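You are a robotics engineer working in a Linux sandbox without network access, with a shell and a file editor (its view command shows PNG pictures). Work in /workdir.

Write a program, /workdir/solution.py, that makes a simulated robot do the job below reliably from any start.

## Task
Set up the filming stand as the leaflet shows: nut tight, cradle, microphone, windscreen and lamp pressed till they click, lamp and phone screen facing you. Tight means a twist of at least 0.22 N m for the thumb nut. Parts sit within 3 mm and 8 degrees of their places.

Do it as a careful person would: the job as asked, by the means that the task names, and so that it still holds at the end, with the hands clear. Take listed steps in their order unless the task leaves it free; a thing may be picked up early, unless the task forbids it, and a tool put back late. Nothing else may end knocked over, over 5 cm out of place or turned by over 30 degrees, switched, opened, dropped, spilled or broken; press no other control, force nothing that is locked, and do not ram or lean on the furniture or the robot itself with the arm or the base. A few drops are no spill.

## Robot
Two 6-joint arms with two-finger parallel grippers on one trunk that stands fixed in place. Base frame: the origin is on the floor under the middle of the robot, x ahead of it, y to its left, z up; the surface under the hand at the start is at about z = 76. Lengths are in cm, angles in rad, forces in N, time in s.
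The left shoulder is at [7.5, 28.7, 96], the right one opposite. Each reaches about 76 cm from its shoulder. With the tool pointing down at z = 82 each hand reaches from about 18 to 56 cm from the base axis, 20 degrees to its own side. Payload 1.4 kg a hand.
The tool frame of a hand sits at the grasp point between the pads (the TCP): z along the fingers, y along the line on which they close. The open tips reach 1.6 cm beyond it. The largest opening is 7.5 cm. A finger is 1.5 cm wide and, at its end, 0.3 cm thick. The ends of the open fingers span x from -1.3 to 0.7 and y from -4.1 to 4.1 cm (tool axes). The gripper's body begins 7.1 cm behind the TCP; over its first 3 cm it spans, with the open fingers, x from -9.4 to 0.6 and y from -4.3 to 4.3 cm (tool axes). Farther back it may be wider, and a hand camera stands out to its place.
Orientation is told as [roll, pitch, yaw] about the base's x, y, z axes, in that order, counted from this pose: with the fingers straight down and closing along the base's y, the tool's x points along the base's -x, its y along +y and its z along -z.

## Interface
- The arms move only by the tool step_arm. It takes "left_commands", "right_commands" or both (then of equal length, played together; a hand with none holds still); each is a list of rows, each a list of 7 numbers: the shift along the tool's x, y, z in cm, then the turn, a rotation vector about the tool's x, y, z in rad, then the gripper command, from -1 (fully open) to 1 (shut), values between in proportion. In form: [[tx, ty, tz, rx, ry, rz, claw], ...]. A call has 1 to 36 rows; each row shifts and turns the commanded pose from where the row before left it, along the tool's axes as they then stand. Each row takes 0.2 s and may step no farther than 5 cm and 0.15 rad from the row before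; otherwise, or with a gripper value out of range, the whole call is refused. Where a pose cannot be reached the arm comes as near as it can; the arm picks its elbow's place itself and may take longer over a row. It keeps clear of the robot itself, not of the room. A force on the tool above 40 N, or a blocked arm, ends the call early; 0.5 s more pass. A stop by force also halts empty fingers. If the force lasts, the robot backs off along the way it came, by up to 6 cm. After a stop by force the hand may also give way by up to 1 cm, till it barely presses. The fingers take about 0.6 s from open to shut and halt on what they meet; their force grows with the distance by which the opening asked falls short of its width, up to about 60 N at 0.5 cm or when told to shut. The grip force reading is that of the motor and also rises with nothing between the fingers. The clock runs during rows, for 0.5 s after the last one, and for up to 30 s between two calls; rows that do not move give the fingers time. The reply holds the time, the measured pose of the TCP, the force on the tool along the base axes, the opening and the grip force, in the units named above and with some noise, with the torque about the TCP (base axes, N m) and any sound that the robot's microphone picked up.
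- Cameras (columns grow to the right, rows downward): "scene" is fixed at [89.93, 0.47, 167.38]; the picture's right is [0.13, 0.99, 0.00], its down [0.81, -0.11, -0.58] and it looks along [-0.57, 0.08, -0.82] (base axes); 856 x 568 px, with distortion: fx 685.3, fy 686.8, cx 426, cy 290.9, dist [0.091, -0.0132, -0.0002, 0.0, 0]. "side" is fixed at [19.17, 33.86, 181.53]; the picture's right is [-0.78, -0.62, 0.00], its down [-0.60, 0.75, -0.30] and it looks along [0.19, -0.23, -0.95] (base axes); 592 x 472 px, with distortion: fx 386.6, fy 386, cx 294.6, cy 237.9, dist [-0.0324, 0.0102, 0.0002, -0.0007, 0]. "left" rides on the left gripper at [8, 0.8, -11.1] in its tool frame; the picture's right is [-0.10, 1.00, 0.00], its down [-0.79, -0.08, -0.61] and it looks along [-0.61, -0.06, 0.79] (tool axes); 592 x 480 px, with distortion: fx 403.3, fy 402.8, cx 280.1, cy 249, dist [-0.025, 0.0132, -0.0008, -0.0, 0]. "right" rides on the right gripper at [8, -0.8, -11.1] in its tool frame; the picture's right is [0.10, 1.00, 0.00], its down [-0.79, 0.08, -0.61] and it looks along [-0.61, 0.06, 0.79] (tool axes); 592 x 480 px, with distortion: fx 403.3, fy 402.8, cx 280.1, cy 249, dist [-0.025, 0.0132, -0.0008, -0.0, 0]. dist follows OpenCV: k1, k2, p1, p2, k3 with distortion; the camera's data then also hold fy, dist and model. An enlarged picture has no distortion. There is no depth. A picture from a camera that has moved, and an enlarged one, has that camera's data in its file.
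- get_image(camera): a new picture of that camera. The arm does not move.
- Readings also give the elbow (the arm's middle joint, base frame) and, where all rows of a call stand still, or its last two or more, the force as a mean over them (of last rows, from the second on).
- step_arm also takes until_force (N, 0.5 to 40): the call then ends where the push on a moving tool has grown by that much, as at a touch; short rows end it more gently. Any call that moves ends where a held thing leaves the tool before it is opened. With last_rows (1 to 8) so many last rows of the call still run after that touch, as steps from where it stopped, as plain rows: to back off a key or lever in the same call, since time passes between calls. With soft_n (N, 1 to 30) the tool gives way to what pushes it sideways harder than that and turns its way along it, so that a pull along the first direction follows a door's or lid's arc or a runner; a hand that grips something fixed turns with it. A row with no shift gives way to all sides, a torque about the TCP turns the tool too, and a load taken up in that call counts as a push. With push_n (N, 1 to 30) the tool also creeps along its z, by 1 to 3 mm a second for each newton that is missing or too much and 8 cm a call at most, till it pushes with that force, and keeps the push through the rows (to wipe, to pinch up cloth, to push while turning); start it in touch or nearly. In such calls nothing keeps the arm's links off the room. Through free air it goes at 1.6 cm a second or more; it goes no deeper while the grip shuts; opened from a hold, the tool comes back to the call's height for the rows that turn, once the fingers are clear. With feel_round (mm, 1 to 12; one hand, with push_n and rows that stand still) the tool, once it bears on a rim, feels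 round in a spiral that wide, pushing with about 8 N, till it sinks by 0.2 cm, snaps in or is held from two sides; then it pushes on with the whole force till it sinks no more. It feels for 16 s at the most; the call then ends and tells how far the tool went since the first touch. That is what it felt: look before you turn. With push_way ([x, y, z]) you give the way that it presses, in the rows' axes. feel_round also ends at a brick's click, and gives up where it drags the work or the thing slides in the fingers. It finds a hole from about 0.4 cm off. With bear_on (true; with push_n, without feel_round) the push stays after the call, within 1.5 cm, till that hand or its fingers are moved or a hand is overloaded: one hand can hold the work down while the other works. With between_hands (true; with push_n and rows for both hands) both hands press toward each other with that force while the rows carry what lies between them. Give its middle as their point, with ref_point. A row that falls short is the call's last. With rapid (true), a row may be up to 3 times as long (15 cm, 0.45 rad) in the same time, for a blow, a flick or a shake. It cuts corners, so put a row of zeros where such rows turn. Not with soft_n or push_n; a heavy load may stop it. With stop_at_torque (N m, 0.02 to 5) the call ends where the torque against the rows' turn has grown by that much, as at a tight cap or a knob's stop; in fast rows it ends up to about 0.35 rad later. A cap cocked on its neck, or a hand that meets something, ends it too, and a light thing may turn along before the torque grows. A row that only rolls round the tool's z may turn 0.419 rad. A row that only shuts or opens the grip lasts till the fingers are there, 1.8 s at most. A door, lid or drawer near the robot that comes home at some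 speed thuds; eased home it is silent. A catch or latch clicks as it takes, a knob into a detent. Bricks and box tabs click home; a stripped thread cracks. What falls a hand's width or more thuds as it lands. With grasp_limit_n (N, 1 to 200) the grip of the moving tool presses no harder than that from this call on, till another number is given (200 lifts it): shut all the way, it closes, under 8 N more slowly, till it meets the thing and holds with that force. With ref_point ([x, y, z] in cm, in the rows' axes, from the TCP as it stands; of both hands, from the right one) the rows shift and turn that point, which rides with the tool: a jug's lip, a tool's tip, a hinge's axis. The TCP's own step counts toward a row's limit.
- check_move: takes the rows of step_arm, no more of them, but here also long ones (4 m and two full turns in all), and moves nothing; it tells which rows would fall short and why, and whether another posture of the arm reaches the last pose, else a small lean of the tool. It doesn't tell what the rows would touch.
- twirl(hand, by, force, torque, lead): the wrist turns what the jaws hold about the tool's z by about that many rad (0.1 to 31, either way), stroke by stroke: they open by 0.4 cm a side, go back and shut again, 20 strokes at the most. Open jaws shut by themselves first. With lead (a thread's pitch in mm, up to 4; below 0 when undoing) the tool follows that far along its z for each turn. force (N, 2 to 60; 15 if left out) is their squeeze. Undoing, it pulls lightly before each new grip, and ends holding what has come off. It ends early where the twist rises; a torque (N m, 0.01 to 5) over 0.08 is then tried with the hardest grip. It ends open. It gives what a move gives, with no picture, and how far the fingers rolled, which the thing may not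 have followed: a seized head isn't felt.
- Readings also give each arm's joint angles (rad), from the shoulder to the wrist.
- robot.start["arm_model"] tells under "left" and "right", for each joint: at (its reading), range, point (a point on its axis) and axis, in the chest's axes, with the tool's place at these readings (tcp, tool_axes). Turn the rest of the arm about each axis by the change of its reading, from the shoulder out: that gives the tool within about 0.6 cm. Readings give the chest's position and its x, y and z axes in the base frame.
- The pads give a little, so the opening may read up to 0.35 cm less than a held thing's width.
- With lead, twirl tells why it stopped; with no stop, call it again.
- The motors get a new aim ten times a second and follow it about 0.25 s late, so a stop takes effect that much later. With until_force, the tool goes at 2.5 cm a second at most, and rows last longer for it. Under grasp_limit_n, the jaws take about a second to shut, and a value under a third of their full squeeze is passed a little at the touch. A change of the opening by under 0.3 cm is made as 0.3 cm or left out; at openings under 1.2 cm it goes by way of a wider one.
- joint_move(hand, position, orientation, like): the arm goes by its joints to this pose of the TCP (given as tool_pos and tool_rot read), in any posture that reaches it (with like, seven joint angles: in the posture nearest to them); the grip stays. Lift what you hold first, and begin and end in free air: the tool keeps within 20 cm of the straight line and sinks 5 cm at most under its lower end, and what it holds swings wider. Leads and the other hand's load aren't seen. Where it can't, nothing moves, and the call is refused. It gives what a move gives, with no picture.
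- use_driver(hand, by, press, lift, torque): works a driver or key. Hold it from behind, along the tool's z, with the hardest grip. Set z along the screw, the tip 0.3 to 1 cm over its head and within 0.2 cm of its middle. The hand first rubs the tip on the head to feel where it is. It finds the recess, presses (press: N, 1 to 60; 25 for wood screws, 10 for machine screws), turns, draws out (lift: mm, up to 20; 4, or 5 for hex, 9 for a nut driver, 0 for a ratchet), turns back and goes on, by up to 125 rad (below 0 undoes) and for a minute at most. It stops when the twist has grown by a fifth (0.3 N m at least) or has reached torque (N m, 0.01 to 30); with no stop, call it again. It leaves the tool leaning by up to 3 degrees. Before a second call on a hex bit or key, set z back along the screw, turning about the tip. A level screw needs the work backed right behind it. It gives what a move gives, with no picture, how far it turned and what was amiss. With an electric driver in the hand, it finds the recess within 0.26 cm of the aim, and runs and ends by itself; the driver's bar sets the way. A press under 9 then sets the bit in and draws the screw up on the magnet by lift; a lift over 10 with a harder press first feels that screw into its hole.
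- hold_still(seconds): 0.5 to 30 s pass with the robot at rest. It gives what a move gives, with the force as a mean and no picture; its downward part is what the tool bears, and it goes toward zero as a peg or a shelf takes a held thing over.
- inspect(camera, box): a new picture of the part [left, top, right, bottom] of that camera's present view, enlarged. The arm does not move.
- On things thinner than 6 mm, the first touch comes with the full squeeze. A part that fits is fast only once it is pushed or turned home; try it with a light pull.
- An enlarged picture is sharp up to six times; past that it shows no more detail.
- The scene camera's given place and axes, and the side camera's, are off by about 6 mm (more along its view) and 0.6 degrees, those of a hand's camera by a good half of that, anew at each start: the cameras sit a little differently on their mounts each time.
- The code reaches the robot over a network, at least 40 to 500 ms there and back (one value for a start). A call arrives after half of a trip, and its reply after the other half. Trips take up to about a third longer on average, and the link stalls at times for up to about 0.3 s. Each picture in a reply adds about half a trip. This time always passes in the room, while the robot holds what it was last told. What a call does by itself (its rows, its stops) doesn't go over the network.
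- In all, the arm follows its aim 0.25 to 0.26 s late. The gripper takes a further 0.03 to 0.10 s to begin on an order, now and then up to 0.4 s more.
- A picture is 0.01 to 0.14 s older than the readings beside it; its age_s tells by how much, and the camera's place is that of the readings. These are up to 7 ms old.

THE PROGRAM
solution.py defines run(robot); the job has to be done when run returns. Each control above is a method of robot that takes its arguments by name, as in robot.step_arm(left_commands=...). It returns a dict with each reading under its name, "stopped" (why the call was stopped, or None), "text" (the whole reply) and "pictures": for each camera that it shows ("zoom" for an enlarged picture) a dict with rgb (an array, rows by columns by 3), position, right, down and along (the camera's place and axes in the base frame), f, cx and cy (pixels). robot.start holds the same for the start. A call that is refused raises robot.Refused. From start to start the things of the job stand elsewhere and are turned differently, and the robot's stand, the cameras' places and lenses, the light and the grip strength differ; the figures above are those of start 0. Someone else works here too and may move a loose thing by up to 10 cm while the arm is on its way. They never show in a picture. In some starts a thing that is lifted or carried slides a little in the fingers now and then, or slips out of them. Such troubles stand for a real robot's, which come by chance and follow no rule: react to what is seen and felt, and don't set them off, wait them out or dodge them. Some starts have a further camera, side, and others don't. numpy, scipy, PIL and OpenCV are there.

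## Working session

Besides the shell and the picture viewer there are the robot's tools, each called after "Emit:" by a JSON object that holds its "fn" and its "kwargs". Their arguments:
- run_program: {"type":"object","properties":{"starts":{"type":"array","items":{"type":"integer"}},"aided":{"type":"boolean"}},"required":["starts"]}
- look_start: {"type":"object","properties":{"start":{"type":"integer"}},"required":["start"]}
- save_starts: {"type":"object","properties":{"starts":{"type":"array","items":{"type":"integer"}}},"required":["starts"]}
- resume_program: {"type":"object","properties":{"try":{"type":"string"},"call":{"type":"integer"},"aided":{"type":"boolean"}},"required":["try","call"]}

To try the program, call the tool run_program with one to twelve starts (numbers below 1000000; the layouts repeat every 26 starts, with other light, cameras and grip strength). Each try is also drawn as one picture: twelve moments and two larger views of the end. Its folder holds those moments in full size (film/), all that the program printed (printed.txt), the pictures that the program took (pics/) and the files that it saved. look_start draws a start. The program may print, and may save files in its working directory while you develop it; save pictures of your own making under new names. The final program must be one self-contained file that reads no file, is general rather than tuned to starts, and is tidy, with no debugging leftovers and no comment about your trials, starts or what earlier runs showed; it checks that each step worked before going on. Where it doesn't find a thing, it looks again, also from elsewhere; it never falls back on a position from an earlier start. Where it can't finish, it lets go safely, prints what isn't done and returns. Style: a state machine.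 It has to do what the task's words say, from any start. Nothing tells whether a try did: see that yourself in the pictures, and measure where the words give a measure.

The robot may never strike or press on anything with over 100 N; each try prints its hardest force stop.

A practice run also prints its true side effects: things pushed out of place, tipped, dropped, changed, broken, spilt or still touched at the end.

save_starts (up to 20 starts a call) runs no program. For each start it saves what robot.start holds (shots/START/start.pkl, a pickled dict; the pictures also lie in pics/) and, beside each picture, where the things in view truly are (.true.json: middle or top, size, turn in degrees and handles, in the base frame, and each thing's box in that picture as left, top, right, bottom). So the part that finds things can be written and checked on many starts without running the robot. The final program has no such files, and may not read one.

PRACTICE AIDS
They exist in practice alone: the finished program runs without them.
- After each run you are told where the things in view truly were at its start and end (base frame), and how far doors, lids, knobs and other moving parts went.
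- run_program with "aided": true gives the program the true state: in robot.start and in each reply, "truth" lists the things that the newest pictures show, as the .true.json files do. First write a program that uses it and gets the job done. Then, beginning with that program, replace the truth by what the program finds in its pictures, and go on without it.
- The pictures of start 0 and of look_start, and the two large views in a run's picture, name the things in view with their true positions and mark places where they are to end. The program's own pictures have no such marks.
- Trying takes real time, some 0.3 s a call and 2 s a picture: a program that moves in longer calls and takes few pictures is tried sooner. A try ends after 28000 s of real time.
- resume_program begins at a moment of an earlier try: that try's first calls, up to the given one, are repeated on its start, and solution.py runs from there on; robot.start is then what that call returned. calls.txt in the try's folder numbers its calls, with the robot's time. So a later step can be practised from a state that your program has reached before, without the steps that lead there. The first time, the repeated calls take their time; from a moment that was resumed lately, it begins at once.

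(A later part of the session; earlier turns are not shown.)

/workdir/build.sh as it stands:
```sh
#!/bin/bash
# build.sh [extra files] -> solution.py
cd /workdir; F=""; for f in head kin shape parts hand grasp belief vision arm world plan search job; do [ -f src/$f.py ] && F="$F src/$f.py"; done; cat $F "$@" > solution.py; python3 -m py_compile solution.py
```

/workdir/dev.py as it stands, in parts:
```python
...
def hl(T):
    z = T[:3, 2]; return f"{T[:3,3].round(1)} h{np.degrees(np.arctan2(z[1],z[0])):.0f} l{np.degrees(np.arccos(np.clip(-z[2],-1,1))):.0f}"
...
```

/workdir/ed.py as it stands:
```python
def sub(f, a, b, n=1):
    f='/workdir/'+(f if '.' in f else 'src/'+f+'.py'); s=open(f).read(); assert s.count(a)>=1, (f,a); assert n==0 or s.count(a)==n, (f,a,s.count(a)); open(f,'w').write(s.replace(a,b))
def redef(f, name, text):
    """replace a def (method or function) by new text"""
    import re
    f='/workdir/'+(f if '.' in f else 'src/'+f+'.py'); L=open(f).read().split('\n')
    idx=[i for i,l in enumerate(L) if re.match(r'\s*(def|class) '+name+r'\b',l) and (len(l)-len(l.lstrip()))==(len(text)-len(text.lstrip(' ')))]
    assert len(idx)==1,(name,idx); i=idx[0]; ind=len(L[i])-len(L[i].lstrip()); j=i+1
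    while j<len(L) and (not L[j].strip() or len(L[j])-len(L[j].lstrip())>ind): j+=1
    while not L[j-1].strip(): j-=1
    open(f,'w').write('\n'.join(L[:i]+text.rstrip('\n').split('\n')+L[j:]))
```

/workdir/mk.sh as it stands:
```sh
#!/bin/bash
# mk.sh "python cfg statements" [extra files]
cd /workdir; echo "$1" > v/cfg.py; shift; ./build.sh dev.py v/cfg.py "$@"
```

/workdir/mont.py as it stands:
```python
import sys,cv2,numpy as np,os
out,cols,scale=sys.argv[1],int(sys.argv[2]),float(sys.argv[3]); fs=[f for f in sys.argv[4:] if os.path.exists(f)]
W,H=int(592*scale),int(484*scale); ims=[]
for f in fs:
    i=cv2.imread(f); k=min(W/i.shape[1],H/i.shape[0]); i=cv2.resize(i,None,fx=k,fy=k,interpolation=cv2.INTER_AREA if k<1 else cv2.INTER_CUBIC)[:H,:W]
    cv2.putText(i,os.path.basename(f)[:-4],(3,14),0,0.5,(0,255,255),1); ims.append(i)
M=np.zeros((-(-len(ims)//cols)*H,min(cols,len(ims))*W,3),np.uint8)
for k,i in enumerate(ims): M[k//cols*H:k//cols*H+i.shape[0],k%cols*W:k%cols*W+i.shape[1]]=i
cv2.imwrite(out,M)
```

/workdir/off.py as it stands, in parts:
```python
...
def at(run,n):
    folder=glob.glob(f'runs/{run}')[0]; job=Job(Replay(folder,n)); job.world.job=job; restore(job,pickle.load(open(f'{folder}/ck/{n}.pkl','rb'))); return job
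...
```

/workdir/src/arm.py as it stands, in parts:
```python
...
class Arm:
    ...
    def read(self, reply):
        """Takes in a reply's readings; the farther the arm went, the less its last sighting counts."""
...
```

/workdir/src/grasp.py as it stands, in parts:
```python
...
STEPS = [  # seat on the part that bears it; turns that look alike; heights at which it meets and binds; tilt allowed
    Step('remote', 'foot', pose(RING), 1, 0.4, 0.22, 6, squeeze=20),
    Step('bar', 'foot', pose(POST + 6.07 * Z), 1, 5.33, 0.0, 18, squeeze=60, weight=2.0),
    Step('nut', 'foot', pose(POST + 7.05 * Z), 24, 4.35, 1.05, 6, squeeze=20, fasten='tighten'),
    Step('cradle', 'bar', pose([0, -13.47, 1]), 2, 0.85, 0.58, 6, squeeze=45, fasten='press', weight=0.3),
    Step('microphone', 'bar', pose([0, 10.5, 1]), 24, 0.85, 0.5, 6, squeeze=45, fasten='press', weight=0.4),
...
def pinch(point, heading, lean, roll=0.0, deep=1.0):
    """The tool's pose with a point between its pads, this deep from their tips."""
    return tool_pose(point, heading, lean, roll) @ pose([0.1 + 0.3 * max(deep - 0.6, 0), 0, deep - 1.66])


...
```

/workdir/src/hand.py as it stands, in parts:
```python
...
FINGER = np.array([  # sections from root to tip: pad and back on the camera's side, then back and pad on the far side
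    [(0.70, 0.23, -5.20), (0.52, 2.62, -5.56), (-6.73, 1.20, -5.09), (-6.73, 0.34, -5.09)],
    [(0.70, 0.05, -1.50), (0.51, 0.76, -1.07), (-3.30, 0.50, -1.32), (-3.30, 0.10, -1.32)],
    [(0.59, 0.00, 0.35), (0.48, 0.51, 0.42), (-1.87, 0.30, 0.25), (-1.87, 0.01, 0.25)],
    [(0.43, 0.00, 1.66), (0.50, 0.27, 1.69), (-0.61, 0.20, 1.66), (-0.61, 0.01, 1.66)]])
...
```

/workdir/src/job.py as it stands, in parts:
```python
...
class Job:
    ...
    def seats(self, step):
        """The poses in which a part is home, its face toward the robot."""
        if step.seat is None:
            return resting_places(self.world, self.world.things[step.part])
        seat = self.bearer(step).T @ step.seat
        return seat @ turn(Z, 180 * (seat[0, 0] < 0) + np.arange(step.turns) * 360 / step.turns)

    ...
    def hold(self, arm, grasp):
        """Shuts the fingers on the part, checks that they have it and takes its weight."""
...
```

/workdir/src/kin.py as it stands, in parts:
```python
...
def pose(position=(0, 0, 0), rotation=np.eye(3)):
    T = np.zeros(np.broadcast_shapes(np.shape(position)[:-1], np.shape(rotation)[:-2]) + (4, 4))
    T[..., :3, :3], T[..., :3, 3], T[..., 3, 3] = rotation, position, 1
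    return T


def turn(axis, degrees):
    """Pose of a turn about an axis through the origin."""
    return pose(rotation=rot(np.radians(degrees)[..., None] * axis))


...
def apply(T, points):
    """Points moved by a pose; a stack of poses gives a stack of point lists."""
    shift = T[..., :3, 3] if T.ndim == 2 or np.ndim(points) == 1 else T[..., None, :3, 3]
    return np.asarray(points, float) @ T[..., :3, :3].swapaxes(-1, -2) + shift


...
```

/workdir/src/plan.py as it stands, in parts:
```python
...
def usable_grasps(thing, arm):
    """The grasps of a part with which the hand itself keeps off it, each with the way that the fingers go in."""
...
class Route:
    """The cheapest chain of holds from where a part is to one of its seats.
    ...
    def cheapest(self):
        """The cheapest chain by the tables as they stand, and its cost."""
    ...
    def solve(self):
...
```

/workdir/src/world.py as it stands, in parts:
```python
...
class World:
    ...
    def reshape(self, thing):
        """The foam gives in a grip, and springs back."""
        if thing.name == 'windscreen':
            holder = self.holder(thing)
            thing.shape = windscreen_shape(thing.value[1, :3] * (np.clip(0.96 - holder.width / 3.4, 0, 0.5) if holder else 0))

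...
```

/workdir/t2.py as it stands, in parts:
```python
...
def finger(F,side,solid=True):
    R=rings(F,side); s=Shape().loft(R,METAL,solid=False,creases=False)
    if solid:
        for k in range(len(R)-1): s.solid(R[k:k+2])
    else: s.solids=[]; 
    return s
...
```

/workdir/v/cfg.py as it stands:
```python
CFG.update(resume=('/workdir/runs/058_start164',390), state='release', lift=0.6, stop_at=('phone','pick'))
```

```bash
cd /workdir && cat off.py | head -30; cat > t45.py <<'EOF'
exec(open('off.py').read())
def lp_new(point, heading, lean, deep=0.6, tilt=0.0, width=0.0):
    upright = pose(point) @ turn(Z, heading) @ turn(X, tilt)
    T = upright @ pinch((0, 0, 0), 0, lean, deep=deep)
    tips = np.vstack([(FINGER.reshape(-1, 3) + Y * (width / 2 + 0.6)) * [1, side, 1] for side in (1, -1)])
    return pose((point[2] - apply(T, tips)[:, 2].min()) * upright[:3, 2] / upright[2, 2]) @ T
old=low_pinch
for name,lp in (('old',old),('new',lp_new)):
    low_pinch=lp; G=None
    for run in ('058_start165','054_start113'):
        ns=sorted(int(os.path.basename(f)[:-4]) for f in glob.glob(f'runs/{run}/ck/*.pkl'))[1:5]
        for n in ns:
            job=at(run,n); W=job.world; th=W.things['remote']
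            G=G or usable_grasps(th,W.arms['left'])
            for slack in (0,.3,.6):
                R=Route(W,STEPS[0],[g._replace(slack=g.slack+slack) for g in G],job.seats(STEPS[0]),[]); m=R.solve()
                if m: break
            g=m.hold.grasp; tips=[apply(g.T,(FINGER[-1]+Y*g.width/2)*[1,s,1]) for s in (1,-1)]
            print(name,run,n,slack,f'{R.cheapest()[1]:.1f} w{g.width:.1f} c{g.cost:.1f}',hl(th.T@g.T),[t[t[:,2].argmin()].round(1) for t in tips])
EOF
./mk.sh pass; python3 t45.py
```

```text
# helpers: job at a checkpoint, offline
exec(open('refit.py').read().split("if __name__")[0])
def at(run,n):
    folder=glob.glob(f'runs/{run}')[0]; job=Job(Replay(folder,n)); job.world.job=job; restore(job,pickle.load(open(f'{folder}/ck/{n}.pkl','rb'))); return job
def who(W,arm,q,width=None):
    held=[t for t in W.known() if t.parent is arm.hand]; bodies=arm.placed(q[None],arm.width if width is None else width)
    bodies+=[(t.shape,bodies[0][1]@t.value,0.) for t in held]; o=arm.partner; res=[]
    obs=list(zip([t.name for t in W.known()+[W.room] if t not in held]+['trunk'],W.obstacles(held)))+[('other',x) for x in o.obstacles(o.q,o.width)]
    for bn,b in zip('palm f1 f2 upper fore housing load'.split(),bodies):
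        for on,ob in obs:
            g=clearance([b],[ob],2.3)[0]
            if g<2.2: res.append((round(g,2),bn,on))
    return sorted(res)
  route R4.6[-0.6  0.4  1.9] [ 62.8 -28.3  78.8] h70 l30 > [ 44.  -27.9  78.8] h-90 l30 _ R3.3[ 0.  -0.5  2.2] [ 43.5 -28.8  79. ] h31 l44 > [48.8  4.9 80.5] h91 l44 cost 16.1
old 058_start165 9 0 16.1 w4.6 c7.5 [ 62.8 -28.3  78.8] h70 l30 [array([-1.6, -1.9,  0.2]), array([0.9, 2.5, 0.2])]
  route R3.8[-1.4  2.1  2.2] [ 61.9 -29.6  79.1] h59 l45 > [41.4 -8.8 79. ] h11 l45 _ L3.3[0.  1.4 2.2] [42.7 -7.9 79. ] h-29 l44 > [48.9  6.8 80.4] h-89 l44 cost 16.4
old 058_start165 15 0 16.4 w3.8 c9.2 [ 61.9 -29.6  79.1] h59 l45 [array([1.1, 2.6, 1.1]), array([-2.6,  0.4,  0.3])]
  route R3.8[-1.4  2.1  2.2] [ 62.1 -29.4  78.9] h59 l46 > [41.6 -8.6 78.8] h11 l45 _ L3.3[0.  1.4 2.2] [42.9 -7.7 78.8] h-29 l44 > [49.1  7.  80.2] h-89 l44 cost 16.5
old 058_start165 31 0 16.5 w3.8 c9.2 [ 62.1 -29.4  78.9] h59 l46 [array([1.1, 2.6, 1.1]), array([-2.6,  0.4,  0.3])]
  route R3.8[-1.4  2.1  2.2] [ 62.1 -29.4  78.9] h59 l46 > [41.6 -8.6 78.8] h11 l45 _ L3.3[0.  1.4 2.2] [42.9 -7.7 78.8] h-29 l44 > [49.1  7.  80.2] h-89 l44 cost 16.5
old 058_start165 33 0 16.5 w3.8 c9.2 [ 62.1 -29.4  78.9] h59 l46 [array([1.1, 2.6, 1.1]), array([-2.6,  0.4,  0.3])]
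  route R3.8[-1.4  2.1  2.2] [ 61.7 -29.3  79.2] h51 l45 > [41.4 -8.8 79.2] h11 l45 _ L3.3[0.  1.4 2.2] [42.8 -7.9 79.1] h-29 l44 > [49.   6.8 80.5] h-89 l44 cost 17.0
old 054_start113 9 0 17.0 w3.8 c9.2 [ 61.7 -29.3  79.2] h51 l45 [array([1.1, 2.6, 1.1]), array([-2.6,  0.4,  0.3])]
  route R3.8[-1.4  2.1  2.2] [ 62.3 -29.3  79.1] h59 l45 > [42.2 -9.9 79. ] h41 l45 _ L3.3[0.  1.4 2.2] [42.8 -8.5 79. ] h1 l44 > [49.2  7.  80.4] h-89 l44 cost 16.4
old 054_start113 14 0 16.4 w3.8 c9.2 [ 62.3 -29.3  79.1] h59 l45 [array([1.1, 2.6, 1.1]), array([-2.6,  0.4,  0.3])]
  route R3.8[-1.4  2.1  2.2] [ 62.5 -29.2  79.1] h59 l45 > [42.3 -9.9 78.9] h41 l45 _ L3.3[0.  1.4 2.2] [43.  -8.4 78.9] h1 l44 > [49.3  7.  80.3] h-89 l44 cost 16.5
old 054_start113 27 0 16.5 w3.8 c9.2 [ 62.5 -29.2  79.1] h59 l45 [array([1.1, 2.6, 1.1]), array([-2.6,  0.4,  0.3])]
  route R3.8[-1.4  2.1  2.2] [ 62.5 -29.2  79.1] h59 l45 > [42.3 -9.9 78.9] h41 l45 _ L3.3[0.  1.4 2.2] [43.  -8.4 78.9] h1 l44 > [49.3  7.  80.3] h-89 l44 cost 16.5
old 054_start113 29 0 16.5 w3.8 c9.2 [ 62.5 -29.2  79.1] h59 l45 [array([1.1, 2.6, 1.1]), array([-2.6,  0.4,  0.3])]
  route R4.6[-0.6  0.4  1.9] [ 62.8 -28.3  78.8] h70 l30 > [ 44.  -27.9  78.8] h-90 l30 _ R3.3[ 0.  -0.5  2.2] [ 43.5 -28.8  79. ] h31 l44 > [48.8  4.9 80.5] h91 l44 cost 16.1
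new 058_start165 9 0 16.1 w4.6 c7.5 [ 62.8 -28.3  78.8] h70 l30 [array([-1.6, -1.9,  0.2]), array([0.9, 2.5, 0.2])]
  route R3.8[-0.8  1.   2.2] [ 62.7 -28.7  79.1] h59 l45 > [42.6 -8.8 79. ] h11 l45 _ L3.3[0.  1.4 2.2] [42.7 -7.9 79. ] h-29 l44 > [48.9  6.8 80.4] h-89 l44 cost 16.3
new 058_start165 15 0 16.3 w3.8 c9.2 [ 62.7 -28.7  79.1] h59 l45 [array([1.7, 1.5, 1.1]), array([-2. , -0.6,  0.3])]
  route R3.8[-0.8  1.   2.2] [ 62.9 -28.5  78.9] h59 l46 > [42.8 -8.6 78.8] h11 l45 _ L3.3[0.  1.4 2.2] [42.9 -7.7 78.8] h-29 l44 > [49.1  7.  80.2] h-89 l44 cost 16.4
new 058_start165 31 0 16.4 w3.8 c9.2 [ 62.9 -28.5  78.9] h59 l46 [array([1.7, 1.5, 1.1]), array([-2. , -0.6,  0.3])]
  route R3.8[-0.8  1.   2.2] [ 62.9 -28.5  78.9] h59 l46 > [42.8 -8.6 78.8] h11 l45 _ L3.3[0.  1.4 2.2] [42.9 -7.7 78.8] h-29 l44 > [49.1  7.  80.2] h-89 l44 cost 16.4
new 058_start165 33 0 16.4 w3.8 c9.2 [ 62.9 -28.5  78.9] h59 l46 [array([1.7, 1.5, 1.1]), array([-2. , -0.6,  0.3])]
  route R4.2[-1.1  0.7  2.3] [ 63.  -28.7  79.2] h66 l45 > [43.3 -9.6 79.2] h56 l45 _ L3.3[0.  1.4 2.2] [42.6 -8.6 79.1] h1 l44 > [49.   6.8 80.5] h-89 l44 cost 17.7
new 054_start113 9 0 17.7 w4.2 c9.5 [ 63.  -28.7  79.2] h66 l45 [array([1.4, 2. , 1.1]), array([-1.9, -1.3,  0.3])]
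  route R3.8[-0.8  1.   2.2] [ 63.1 -28.4  79.1] h59 l45 > [43.2 -9.3 79. ] h41 l45 _ L3.3[0.  1.4 2.2] [42.8 -8.5 79. ] h1 l44 > [49.2  7.  80.4] h-89 l44 cost 16.4
new 054_start113 14 0 16.4 w3.8 c9.2 [ 63.1 -28.4  79.1] h59 l45 [array([1.7, 1.5, 1.1]), array([-2. , -0.6,  0.3])]
  route R3.8[-0.8  1.   2.2] [ 63.3 -28.3  79.1] h59 l45 > [43.3 -9.2 78.9] h41 l45 _ L3.3[0.  1.4 2.2] [43.  -8.4 78.9] h1 l44 > [49.3  7.  80.3] h-89 l44 cost 16.4
new 054_start113 27 0 16.4 w3.8 c9.2 [ 63.3 -28.3  79.1] h59 l45 [array([1.7, 1.5, 1.1]), array([-2. , -0.6,  0.3])]
  route R3.8[-0.8  1.   2.2] [ 63.3 -28.3  79.1] h59 l45 > [43.3 -9.2 78.9] h41 l45 _ L3.3[0.  1.4 2.2] [43.  -8.4 78.9] h1 l44 > [49.3  7.  80.3] h-89 l44 cost 16.4
new 054_start113 29 0 16.4 w3.8 c9.2 [ 63.3 -28.3  79.1] h59 l45 [array([1.7, 1.5, 1.1]), array([-2. , -0.6,  0.3])]
```

```bash
cd /workdir && cat > v/e122.py <<'EOF'
import sys; sys.path.insert(0,'/workdir')
from ed import sub, redef
redef('grasp', 'low_pinch', '''def low_pinch(point, heading, lean, deep=0.6, tilt=0.0, width=0.0):
    """A pinch above a point, with the lower fingertip down at its height; tilt leans the hand toward one finger."""
    tilted, T = pose(point) @ turn(Z, heading) @ turn(X, tilt), pinch((0, 0, 0), 0, lean, deep=deep)
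    tips = np.vstack([(FINGER.reshape(-1, 3) + Y * (width / 2 + 0.6)) * [1, side, 1] for side in (1, -1)])
    return tilted @ pose((point[2] - apply(tilted @ T, tips)[:, 2].min()) / tilted[2, 2] * Z) @ T
''')
EOF
python3 v/e122.py; python3 - <<'EOF'
import glob,re,collections
C=collections.Counter()
for f in sorted(glob.glob('runs/0[45]*/log.txt')):
    L=open(f).read().split('\n')
    if not L[0].startswith('== 0'): continue
    line=''; 
    for i,l in enumerate(L):
        if l.startswith('==') and ' phone ' in l:
            st=l.split()[3]
            j=i+1; seg=[]
            while j<len(L) and not L[j].startswith('=='): seg.append(L[j]); j+=1
            if st=='plan':
                r=[s for s in seg if 'route' in s]
                if r: rt=''.join(re.findall(r' ([LR]\d\.\d)\[',r[-1]))
            elif st in('pick','hand_over','seat','release','straighten','set_down'):
                sb=[s for s in seg if 'SETBACK' in s]
                line+=f' {st[:4]}'+(f'({rt})' if st in ('pick','hand_over') else '')+(' !'+sb[0][13:40] if sb else '')
    print(f.split('/')[1],line) if 'hand' in line or '!' in line else C.update([line])
print(C)
EOF
```

```text
041_start79  pick(R7.2) seat rele !it did not stay in its plac
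041_start81  pick(R0.8L7.2) hand(R0.8L7.2) hand(R0.8L7.2) seat rele !it did not stay in its plac pick(L0.8) rele
041_start84  pick(R0.8L7.2) hand(R0.8L7.2) seat rele !it did not stay in its plac pick(R7.2) rele
041_start85  pick(R0.8L7.2) hand(R0.8L7.2) hand(R0.8L7.2) seat rele
041_start87  pick(R0.8L7.2) hand(R0.8L7.2) seat rele
041_start88  pick(R0.8L7.2) hand(R0.8L7.2) seat rele
041_start89  pick(R0.8L7.2) hand(R0.8L7.2) hand(R0.8L7.2) seat rele
044_start100  pick(R0.8L7.2) hand(R0.8L7.2) seat rele
044_start92  pick(R0.8L7.2) hand(R0.8L7.2) seat rele
044_start93  pick(R0.8L7.2) hand(R0.8L7.2) hand(R0.8L7.2) seat rele
044_start95  pick(R7.2) pick(R7.2) seat rele !it did not stay in its plac pick(R0.8) stra rele
044_start97  pick(R0.8L7.2) hand(R0.8L7.2) !the fingers are held up hand(R0.8L7.2) !the fingers are held up hand(R0.8L0.8R0.8) hand(L0.8R0.8) seat rele pick(R7.2) seat rele
050_start101  pick(R0.8L7.2) hand(R0.8L7.2) !the fingers are held up hand(R0.8L7.2) seat rele
050_start104  pick(R7.2) seat rele !it did not stay in its plac pick(R0.8) stra rele
050_start110  pick(R0.8L7.2) hand(R0.8L7.2) seat rele
054_start111  pick(R0.8L7.2) hand(R0.8L7.2) seat rele
054_start113  pick(R0.8L7.2) hand(R0.8L7.2) hand(R0.8L7.2) hand(R0.8L7.2) seat rele
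054_start114  pick(R0.8L7.2) hand(R0.8L7.2) seat rele
054_start118  pick(R0.8L7.2) hand(R0.8L7.2) !the fingers are held up hand(R0.8L7.2) seat rele
054_start119  pick(R0.8L7.2) hand(R0.8L7.2) seat rele
055_start115  pick(R0.8L7.2) hand(R0.8L7.2) hand(R0.8L7.2) !the fingers are held up hand(R0.8L7.2) seat rele
055_start123  pick(R0.8L7.2) hand(R0.8L7.2) hand(R0.8L7.2) seat rele !it did not stay in its plac pick(R7.2) stra rele
055_start125  pick(R0.8L7.2) hand(R0.8L7.2) hand(R0.8L7.2) hand(R0.8L7.2) !the looks do not agree on w hand(R0.8L7.2) hand(R0.8L7.2) !the fingers are held up hand(R0.8L0.8R0.8) hand(L0.8R0.8) seat rele pick(R0.8L7.2) hand(R0.8L7.2) seat rele
055_start126  pick(R0.8L7.2) hand(R0.8L7.2) seat rele
055_start140  pick(R0.8L7.2) hand(R0.8L7.2) !the fingers are held up hand(R0.8L7.2) seat rele
056_start141  pick(R0.8L7.2) hand(R0.8L7.2) seat rele
056_start144  pick(R0.8L7.2) hand(R0.8L7.2) !the fingers missed it hand(R0.8L7.2) seat rele
056_start145  pick(R0.8L7.2) hand(R0.8L7.2) seat rele
056_start149  pick(R0.8L7.2) hand(R0.8L7.2) seat rele !it did not stay in its plac pick(R7.2) seat rele
058_start152  pick(R0.8L7.2) hand(R0.8L7.2) !the fingers are held up hand(R0.8L7.2) seat rele
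058_start153  pick(R0.8L7.2) hand(R0.8L7.2) seat rele
058_start162  pick(R0.8L7.2) hand(R0.8L7.2) seat rele
058_start163  pick(R0.8L7.2) hand(R0.8L7.2) seat rele
058_start165  pick(R0.8L7.2) hand(R0.8L7.2) !the fingers are held up hand(R0.8L7.2) seat rele
Counter({' pick(R7.2) seat rele': 20, '': 12, ' pick(L0.8) seat rele': 8, ' pick(R7.2) pick(R7.2) seat rele': 3, ' pick(R0.8L7.2) pick(R0.8L7.2) pick(R0.8L7.2) pick(R0.8L7.2) pick(R0.8L7.2) pick(R0.8L7.2) pick(R0.8L7.2) pick(R0.8L7.2) pick(R0.8L7.2) pick(R0.8L7.2) pick(R0.8L7.2) pick(R0.8L7.2) pick(R0.8L7.2) pick(R0.8L7.2) pick(R0.8L7.2) pick(R0.8L7.2) pick(R0.8L7.2) pick(R0.8L7.2) pick(R0.8L7.2) pick(R0.8L7.2) pick(R0.8L7.2) pick(R0.8L7.2) pick(R0.8L7.2) pick(R0.8L7.2) pick(R0.8L7.2) pick(R0.8L7.2) pick(R0.8L7.2) pick(R0.8L7.2) pick(R0.8L7.2) pick(R0.8L7.2) pick(R0.8L7.2) pick(R0.8L7.2) pick(R0.8L7.2) pick(R0.8L7.2) pick(R0.8L7.2) pick(R0.8L7.2) pick(R0.8L7.2) pick(R0.8L7.2) pick(R0.8L7.2) pick(R0.8L7.2)': 1})
```

```bash
cd /workdir && python3 mont.py v/m.png 2 1.2 runs/058_start152/ov/0437_left.jpg runs/058_start165/ov/0703_left.jpg; for r in 058_start152 058_start165 058_start153 058_start162 058_start163 056_start141 056_start145 056_start149 055_start140; do echo "# $r"; awk '/== .* phone hand_over/{f=1} /== .* phone seat/{exit} f' runs/$r/log.txt | grep -v "route\|push" | cut -c1-130; done | head -150
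```

```text
# 058_start152
== 428 phone hand_over clock 853 real 1264 cpu 125 mem 367
  434 see phone 0.66 vinf [left:0.55 right:0.73] inhand [ 0.7 -1.3  1.1]mm [-0.6 -0.1 -0.9]
  436 settle True in 2 err [-0.2 -0.6 -1.4] 0.2deg margin 0.33
  437 see phone 0.74 vinf [left:0.49] inhand [1.2 0.2 0.2]mm [ 0.1 -0.6  0.1]
  439 settle True in 2 err [ 0.6 -0.7 -0.5] 0.4deg margin 0.33
  441 settle False in 2 err [ 0.  -0.9  3. ] 0.5deg margin 0.35
  !! SETBACK the fingers are held up
== 441 phone recover clock 886 real 1304 cpu 127 mem 367
  442 grip right 0.0 40 -> 0.78 41.7
  447 see phone 0.68 vinf [right:0.70 left:0.52 scene:0.40] inhand [-0.3  0.   0.2]mm [0.1 0.4 1.8]
== 447 phone plan clock 890 real 1314 cpu 129 mem 367
== 447 phone hand_over clock 890 real 1317 cpu 131 mem 367
  453 see phone 0.67 vinf [left:0.55 right:0.72] inhand [-0.7 -0.3 -0. ]mm [-0.2 -0.  -1.9]
  454 settle True in 1 err [-0.8 -0.8 -1. ] 0.1deg margin 0.30
  455 see phone 0.72 vinf [left:0.51] inhand [1.  0.4 0.1]mm [ 0.1 -0.4  0.1]
  457 settle True in 2 err [-0.6 -0.3 -0.9] 0.4deg margin 0.30
  458 settle True in 1 err [-0.5 -0.6  0.6] 0.3deg margin 0.32
  459 see phone 0.66 vinf [left:0.52] inhand [ 0.2 -0.  -0. ]mm [ 0. -0. -0.]
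  459 settle True in 0 err [0.3 0.4 0.5] 0.3deg margin 0.32
  460 grip left 0.0 40 -> 7.13 41.2
  466 see phone 0.67 vinf [left:0.53 right:0.72] inhand [ -0.9  52.8 105.1]mm [ 62.7  63.5 -73.3]
== 466 phone plan clock 927 real 1366 cpu 135 mem 367
# 058_start165
== 694 phone hand_over clock 1558 real 2123 cpu 229 mem 557
  700 see phone 0.67 vinf [left:0.52 right:0.70] inhand [2.9 4.7 1.6]mm [ 1.5 -0.8  3.1]
  702 settle True in 2 err [-0.8 -1.1 -0.1] 0.5deg margin 0.36
  703 see phone 0.70 vinf [left:0.61] inhand [ 0.  -0.6  0.5]mm [-0.1  0.   0.1]
  704 settle True in 1 err [0.2 0.5 0.1] 1.3deg margin 0.36
  706 settle False in 2 err [-1.1  0.   2.2] 0.4deg margin 0.40
  !! SETBACK the fingers are held up
== 706 phone recover clock 1594 real 2165 cpu 231 mem 557
  707 grip right 0.0 40 -> 0.78 35.9
  712 see phone 0.74 vinf [right:0.69 left:0.59 scene:0.19] inhand [-0.7 -0.2  0.5]mm [ 0.1 -0.2 -1.8]
== 712 phone plan clock 1600 real 2175 cpu 232 mem 557
== 712 phone hand_over clock 1600 real 2177 cpu 234 mem 557
  718 see phone 0.65 vinf [left:0.54 right:0.72] inhand [-0.1  0.6  1.5]mm [0.1 0.1 0.1]
  720 settle True in 2 err [-0.8  0.6  1.6] 0.3deg margin 0.37
  721 see phone 0.69 vinf [left:0.55] inhand [ 0.8 -0.1  0. ]mm [ 0.  -0.3  0.1]
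  724 settle True in 3 err [ 0.2 -0.6 -0. ] 0.3deg margin 0.39
  725 settle True in 1 err [-0.1 -0.1  0.5] 0.2deg margin 0.41
  726 see phone 0.68 vinf [left:0.57] inhand [-0.2 -0.4 -0.3]mm [ 0.1  0.  -0.5]
  726 settle True in 0 err [1.  0.6 0.8] 0.6deg margin 0.41
  727 grip left 0.0 40 -> 7.13 36.5
  733 see phone 0.68 vinf [left:0.55 right:0.64] inhand [-0.6 65.4 86.7]mm [ 61.1  62.1 -75.5]
== 733 phone plan clock 1645 real 2233 cpu 238 mem 557
# 058_start153
== 584 phone hand_over clock 1199 real 1751 cpu 179 mem 596
  590 see phone 0.76 vinf [left:0.60 right:0.75] inhand [0.4 0.  1.5]mm [-0.1 -0.3 -0.1]
  591 settle True in 1 err [1.2 0.8 0.8] 0.3deg margin 0.37
  592 see phone 0.75 vinf [left:0.59] inhand [ 0.9  0.  -0. ]mm [-0.  -0.4  0. ]
  594 settle True in 2 err [ 0.2  0.3 -0.8] 0.2deg margin 0.37
  596 settle True in 2 err [ 0.4 -0.6 -1.7] 0.2deg margin 0.40
  597 see phone 0.73 vinf [left:0.59] inhand [ 0.5  0.4 -0.1]mm [ 0.2 -0.2  0. ]
  600 settle False in 3 err [-0.4 -2.  -0.9] 0.3deg margin 0.40
  601 grip left 0.0 40 -> 7.12 41.3
  607 see phone 0.74 vinf [left:0.60 right:0.71] inhand [ -0.6  51.  112.8]mm [ 61.8  62.8 -73.8]
== 607 phone plan clock 1247 real 1810 cpu 183 mem 596
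# 058_start162
== 478 phone hand_over clock 908 real 1345 cpu 155 mem 511
  484 see phone 0.64 vinf [left:0.54 right:0.72] inhand [ 1.6 -1.6  1.7]mm [-0.6 -0.4  1.2]
  486 settle False in 2 err [ 1.7  2.3 -2.9] 0.7deg margin 0.38
  487 see phone 0.68 vinf [left:0.47] inhand [-0.6  0.5 -0.1]mm [ 0.2  0.3 -0.3]
  488 settle True in 1 err [-0.2  0.6  0.1] 0.3deg margin 0.38
  489 settle True in 1 err [-0.5 -0.5  1.4] 0.3deg margin 0.41
  490 see phone 0.67 vinf [left:0.50] inhand [ 0.4 -0.2  0. ]mm [-0.  -0.1 -0.1]
  491 settle True in 1 err [-0.3 -1.  -0.9] 0.5deg margin 0.41
  492 grip left 0.0 40 -> 7.13 35.2
  498 see phone 0.73 vinf [left:0.49 right:0.73] inhand [  0.7  52.  108.2]mm [ 63.1  64.2 -76.2]
== 498 phone plan clock 948 real 1401 cpu 159 mem 511
# 058_start163
== 527 phone hand_over clock 980 real 1579 cpu 148 mem 491
  533 see phone 0.75 vinf [left:0.52 right:0.71] inhand [ 3.  -0.8 -2. ]mm [-0.1 -0.3  2.7]
  534 settle True in 1 err [ 0.1 -0.7 -1. ] 0.6deg margin 0.34
  535 see phone 0.68 vinf [left:0.63] inhand [ 1.2  0.3 -0.1]mm [ 0.3 -0.5  0.4]
  538 settle True in 3 err [ 0.  -0.1 -1.3] 0.9deg margin 0.35
  539 settle True in 1 err [-0.9 -0.1  0.6] 0.4deg margin 0.39
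  540 see phone 0.64 vinf [left:0.64] inhand [0.  0.2 0. ]mm [ 0.1 -0.1 -0.3]
  540 settle True in 0 err [-0.4 -0.1  0. ] 0.6deg margin 0.39
  541 grip left 0.0 40 -> 7.12 40.9
  547 see phone 0.72 vinf [left:0.65 right:0.67] inhand [ 1.9 66.5 89.6]mm [ 62.2  63.4 -80.9]
== 547 phone plan clock 1019 real 1631 cpu 152 mem 491
# 056_start141
== 566 phone hand_over clock 1110 real 1666 cpu 156 mem 368
  572 see phone 0.75 vinf [left:0.68 right:0.79] inhand [ 0.1 -0.8  0.3]mm [-0.5 -0.1 -0.2]
  574 settle False in 2 err [ 1.7 -1.1 -2.5] 0.7deg margin 0.13
  575 see phone 0.77 vinf [left:0.64] inhand [ 0.5 -0.3 -0.1]mm [ 0.1 -0.1  0.1]
  578 settle True in 3 err [ 1.5 -0.   0.1] 0.4deg margin 0.15
  579 settle True in 1 err [-1.   0.6  0.7] 0.3deg margin 0.16
  580 see phone 0.77 vinf [left:0.62] inhand [-0.3  0.1  0. ]mm [0.1 0.2 0.2]
  581 settle True in 1 err [0.3 0.3 1.2] 0.3deg margin 0.16
  582 grip left 0.0 40 -> 7.1 33.9
  588 see phone 0.75 vinf [left:0.62 right:0.69] inhand [ 0.1 67.8 86.8]mm [ 57.   56.3 -77.1]
== 588 phone plan clock 1154 real 1728 cpu 160 mem 368
# 056_start145
== 630 phone hand_over clock 1329 real 2019 cpu 190 mem 491
  636 see phone 0.63 vinf [left:0.50 right:0.71] inhand [2.1 0.6 1.9]mm [-0.2  0.1  3.9]
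  638 settle True in 2 err [-0.4  0.1 -0.2] 0.3deg margin 0.46
  639 see phone 0.68 vinf [left:0.56] inhand [0.6 0.4 0. ]mm [ 0.3 -0.2  0.2]
  643 settle False in 4 err [ 0.6 -0.8 -0.5] 0.8deg margin 0.45
  645 settle False in 2 err [-0.9 -0.6 -1.8] 0.3deg margin 0.50
  646 see phone 0.62 vinf [left:0.56] inhand [0.1 0.2 0. ]mm [ 0.1 -0.1 -0.4]
  647 settle True in 1 err [-0.2 -0.5 -1.1] 0.8deg margin 0.50
  648 grip left 0.0 40 -> 7.14 41.6
  654 see phone 0.71 vinf [left:0.54 right:0.69] inhand [ 1.4 64.7 88.1]mm [ 62.5  63.7 -80.2]
== 654 phone plan clock 1379 real 2080 cpu 195 mem 491
# 056_start149
== 623 phone hand_over clock 1159 real 1782 cpu 224 mem 529
  629 see phone 0.73 vinf [left:0.53 right:0.70] inhand [4.7 0.2 2.9]mm [-0.4 -0.1  5.6]
  631 settle True in 2 err [-0.1  0.6  0.3] 0.1deg margin 0.46
  632 see phone 0.69 vinf [left:0.55] inhand [-0.3  0.7  0.1]mm [ 0.3  0.1 -0.3]
  634 settle True in 2 err [-0.6  0.4 -0.3] 0.4deg margin 0.46
  635 settle True in 1 err [0.  0.3 1.2] 0.3deg margin 0.49
  636 see phone 0.62 vinf [left:0.55] inhand [-0.  -0.1  0.1]mm [-0.1 -0.1 -0.4]
  636 settle True in 0 err [0.6 0.1 1.3] 0.6deg margin 0.49
  637 grip left 0.0 40 -> 7.14 34.6
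  643 see phone 0.65 vinf [left:0.56 right:0.68] inhand [ 2.6 65.9 87. ]mm [ 63.3  63.4 -83.2]
== 643 phone plan clock 1199 real 1837 cpu 229 mem 529
# 055_start140
== 612 phone hand_over clock 1137 real 1992 cpu 168 mem 391
  618 see phone 0.66 vinf [left:0.70 right:0.70] inhand [-0.1  1.6  0.5]mm [0.5 0.1 0.1]
  619 settle True in 1 err [-0.5 -0.6  0.5] 0.7deg margin 0.19
  620 see phone 0.77 vinf [left:0.73] inhand [ 1.3 -0.7  0.1]mm [-0.2 -0.6  0. ]
  623 settle True in 3 err [-0.5 -0.  -0.9] 0.4deg margin 0.21
  625 settle False in 2 err [ 0.3 -0.7  2.6] 0.3deg margin 0.23
  !! SETBACK the fingers are held up
== 625 phone recover clock 1173 real 2033 cpu 170 mem 391
  626 grip right 0.0 40 -> 0.79 44.1
  631 see phone 0.70 vinf [right:0.69 left:0.72 side:0.68] inhand [ 1.2 -0.6 -0.1]mm [-0.1  0.4  3.4]
== 631 phone plan clock 1177 real 2042 cpu 171 mem 391
== 631 phone hand_over clock 1177 real 2051 cpu 178 mem 391
  639 see phone 0.68 vinf [left:0.68 right:0.76] inhand [-0.5 -1.6  0. ]mm [-0.3  0.1 -0.5]
  641 settle True in 2 err [-1.  -0.5 -1.6] 0.5deg margin 0.21
  642 see phone 0.69 vinf [left:0.69] inhand [-0.4 -0.5  0.3]mm [-0.2  0.3  0. ]
  646 settle False in 4 err [-0.4 -1.1  1.2] 1.2deg margin 0.21
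  647 settle True in 1 err [ 0.5 -0.1  1.5] 0.1deg margin 0.25
  648 see phone 0.65 vinf [left:0.66] inhand [ 0.1 -0.1  0.2]mm [-0.  -0.  -0.6]
  648 settle True in 0 err [0.1 0.3 1.3] 0.8deg margin 0.25
  649 grip left 0.0 40 -> 7.13 34.7
  655 see phone 0.69 vinf [left:0.67 right:0.74] inhand [ 0.1 45.2 91.5]mm [ 47.2  47.6 -86. ]
== 655 phone plan clock 1237 real 2125 cpu 182 mem 391
```

View /workdir/v/m.png

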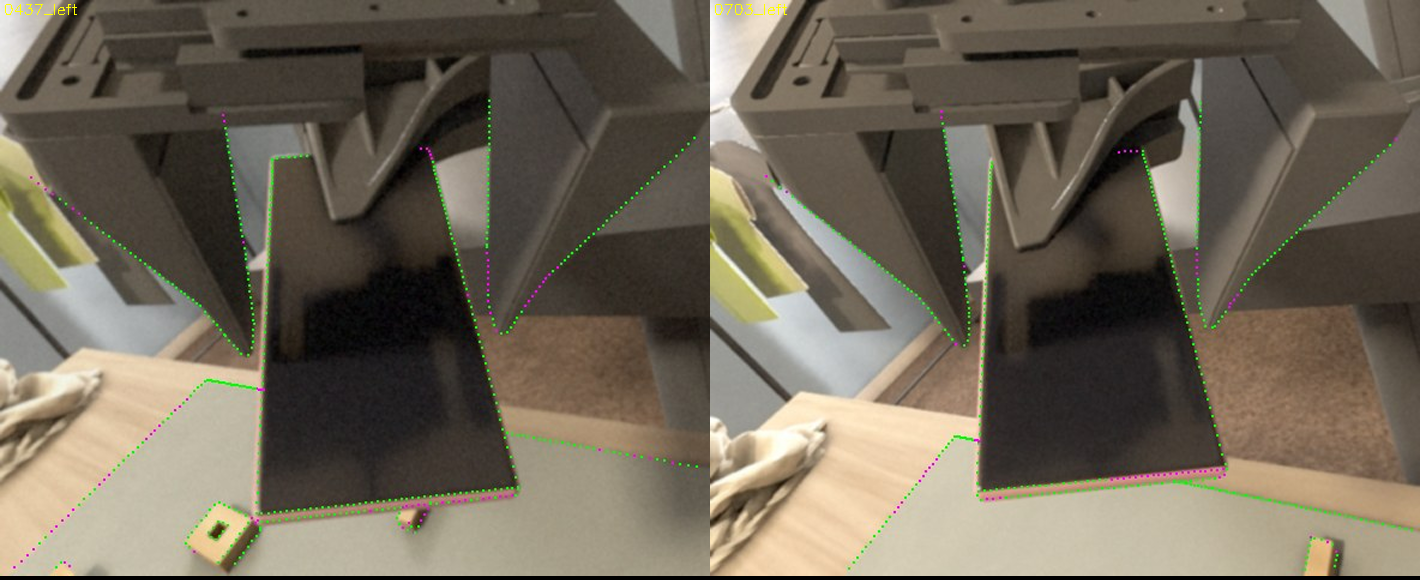

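```bash
cd /workdir && P=runs/057_start158/pics; python3 mont.py v/m.png 5 0.5 $P/521_right.png $P/522_zoom.png $P/528_right.png $P/543_zoom.png $P/547_zoom.png $P/564_zoom.png $P/572_zoom.png $P/578_right.png $P/579_zoom.png $P/580_zoom.png $P/586_right.png $P/588_zoom.png $P/595_right.png $P/596_zoom.png $P/597_zoom.png $P/602_zoom.png $P/603_zoom.png $P/611_zoom.png $P/612_zoom.png $P/620_zoom.png;  awk '/== .* phone plan/{f=1} /== .* lamp pick/{exit} f' runs/058_start158/log.txt | cut -c1-220; sed -n 488,520p runs/057_start158/calls.txt | tr '\n' ';'
```

```text
== 463 phone plan clock 864 real 1337 cpu 124 mem 408
  route R7.2[-0.5  0.   7.8] [ 49.2 -22.7  84.3] h90 l30 > [48.9 -3.8 92.1] h-2 l30 cost 3.1
== 463 phone pick clock 864 real 1337 cpu 125 mem 408
  468 see phone 0.65 vinf [right:0.67 side:0.62] togrip [ -5.9  -1.8 -97.6]mm [-0.5  0.8 -0.2]
  470 settle False in 2 err [-3.3  1.3 -3.4] 1.4deg margin 0.38
  471 see phone 0.84 vinf [right:0.67] togrip [  3.5   3.7 -57.7]mm [-1.   0.   1.2]
  474 settle True in 3 err [-0.5  1.   0. ] 0.4deg margin 0.42
  475 settle True in 1 err [-0.4  1.  -0.7] 0.3deg margin 0.52
  476 see phone 0.92 vinf [right:0.69] togrip [-0.3 -0.3  1.3]mm [ 0.  -0.1  0.3]
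  476 settle True in 0 err [ 0.3  0.9 -1. ] 0.3deg margin 0.52
  477 grip right 0.0 40 -> 7.1 36.6
    478 push rows 3 F [ 0.4 -0.8  2.6] M [-0.01 -0.09 -0.02] w 7.1 off [   4.1 -181.8  -76.2]
  481 see phone 0.82 vinf [right:0.71 side:0.58] inhand 
== 481 phone plan clock 895 real 1369 cpu 127 mem 408
  route R7.2[-0.4 -0.   7.7] [ 49.4 -22.5  89.3] h89 l30 > [49.1 -3.8 92. ] h-1 l31 cost 2.5
== 481 phone seat clock 895 real 1369 cpu 127 mem 408
  488 see phone 0.79 vinf [right:0.74 left:0.77 scene:0.71] inhand [-0.4  0.4  0.5]mm [0.3 0.1 1.1] toseat [-2.6  0.5 53.7]mm [0.3 0.3 2. ] sd [0.27 0.29 0.28]
  490 settle True in 2 err [ 0.3  0.4 -0.9] 0.4deg margin 0.49
  493 see phone 0.66 vinf [right:0.72 scene:0.71 left:0.70] inhand [-0.3  0.1 -0.1]mm [ 0.2 -0.1  0.1] toseat [-0.5  0.8 27.6]mm [ 0.2  0.2 -0.2] sd [0.23 0.25 0.25]
  494 settle True in 1 err [ 0.5 -0.2 -0.8] 0.3deg margin 0.49
    495 push rows 7 F [ 3.7  1.4 -0.6] M [-0.02 -0.02 -0.04] w 7.1 off [ 1.3  0.9 14.7]
    496 push rows 7 F [1.5 1.1 2. ] M [-0.03  0.04  0.  ] w 7.1 off [ 2.2 -0.5 -0.1]
  497 see phone 0.72 vinf [right:0.71] inhand [1.6 0.  0.1]mm [ 0.1 -1.1 -0.1] toseat [ 2.9  1.2 -0.9]mm [ 0.1 -1.4  0. ] sd [0.67 0.46 0.62]
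== 497 phone release clock 920 real 1408 cpu 131 mem 408
    498 push rows 3 F [-1.9 -0.9  0.2] M [ 0.05  0.   -0.04] w 7.1 off [ 2.6  1.2 -1.3]
  501 see phone 0.74 vinf [right:0.67] toseat [ 0.8  0.6 -0.5]mm [-0.4  0.8 -0.6] sd [0.75 0.53 0.47]
== 501 lamp plan clock 926 real 1419 cpu 131 mem 408
  route L2.5[-1.1  3.7 17. ] [48.3 43.6 94.8] h8 l85 > [ 48.9  13.6 102.8] h8 l85 cost 4.3
488 913.2 s get_image;489 913.8 s get_image;490 914.3 s inspect;491 914.5 s inspect;492 917.9 s get_image;493 918.7 s inspect;494 919.0 s inspect;495 919.4 s inspect;496 923.3 s step_arm;497 924.7 s step_arm;498 926.1 s step_arm;499 928.0 s step_arm;500 929.2 s step_arm;501 929.3 s get_image;502 929.9 s inspect;503 930.2 s inspect;504 936.4 s step_arm;505 939.4 s step_arm;506 940.4 s step_arm;507 945.7 s step_arm;508 945.8 s get_image;509 946.4 s get_image;510 946.7 s inspect;511 947.3 s inspect;512 949.5 s step_arm;513 951.1 s step_arm;514 952.7 s step_arm;515 954.2 s step_arm;516 955.7 s step_arm;517 955.8 s get_image;518 956.4 s inspect;519 956.8 s inspect;520 962.7 s step_arm;
```

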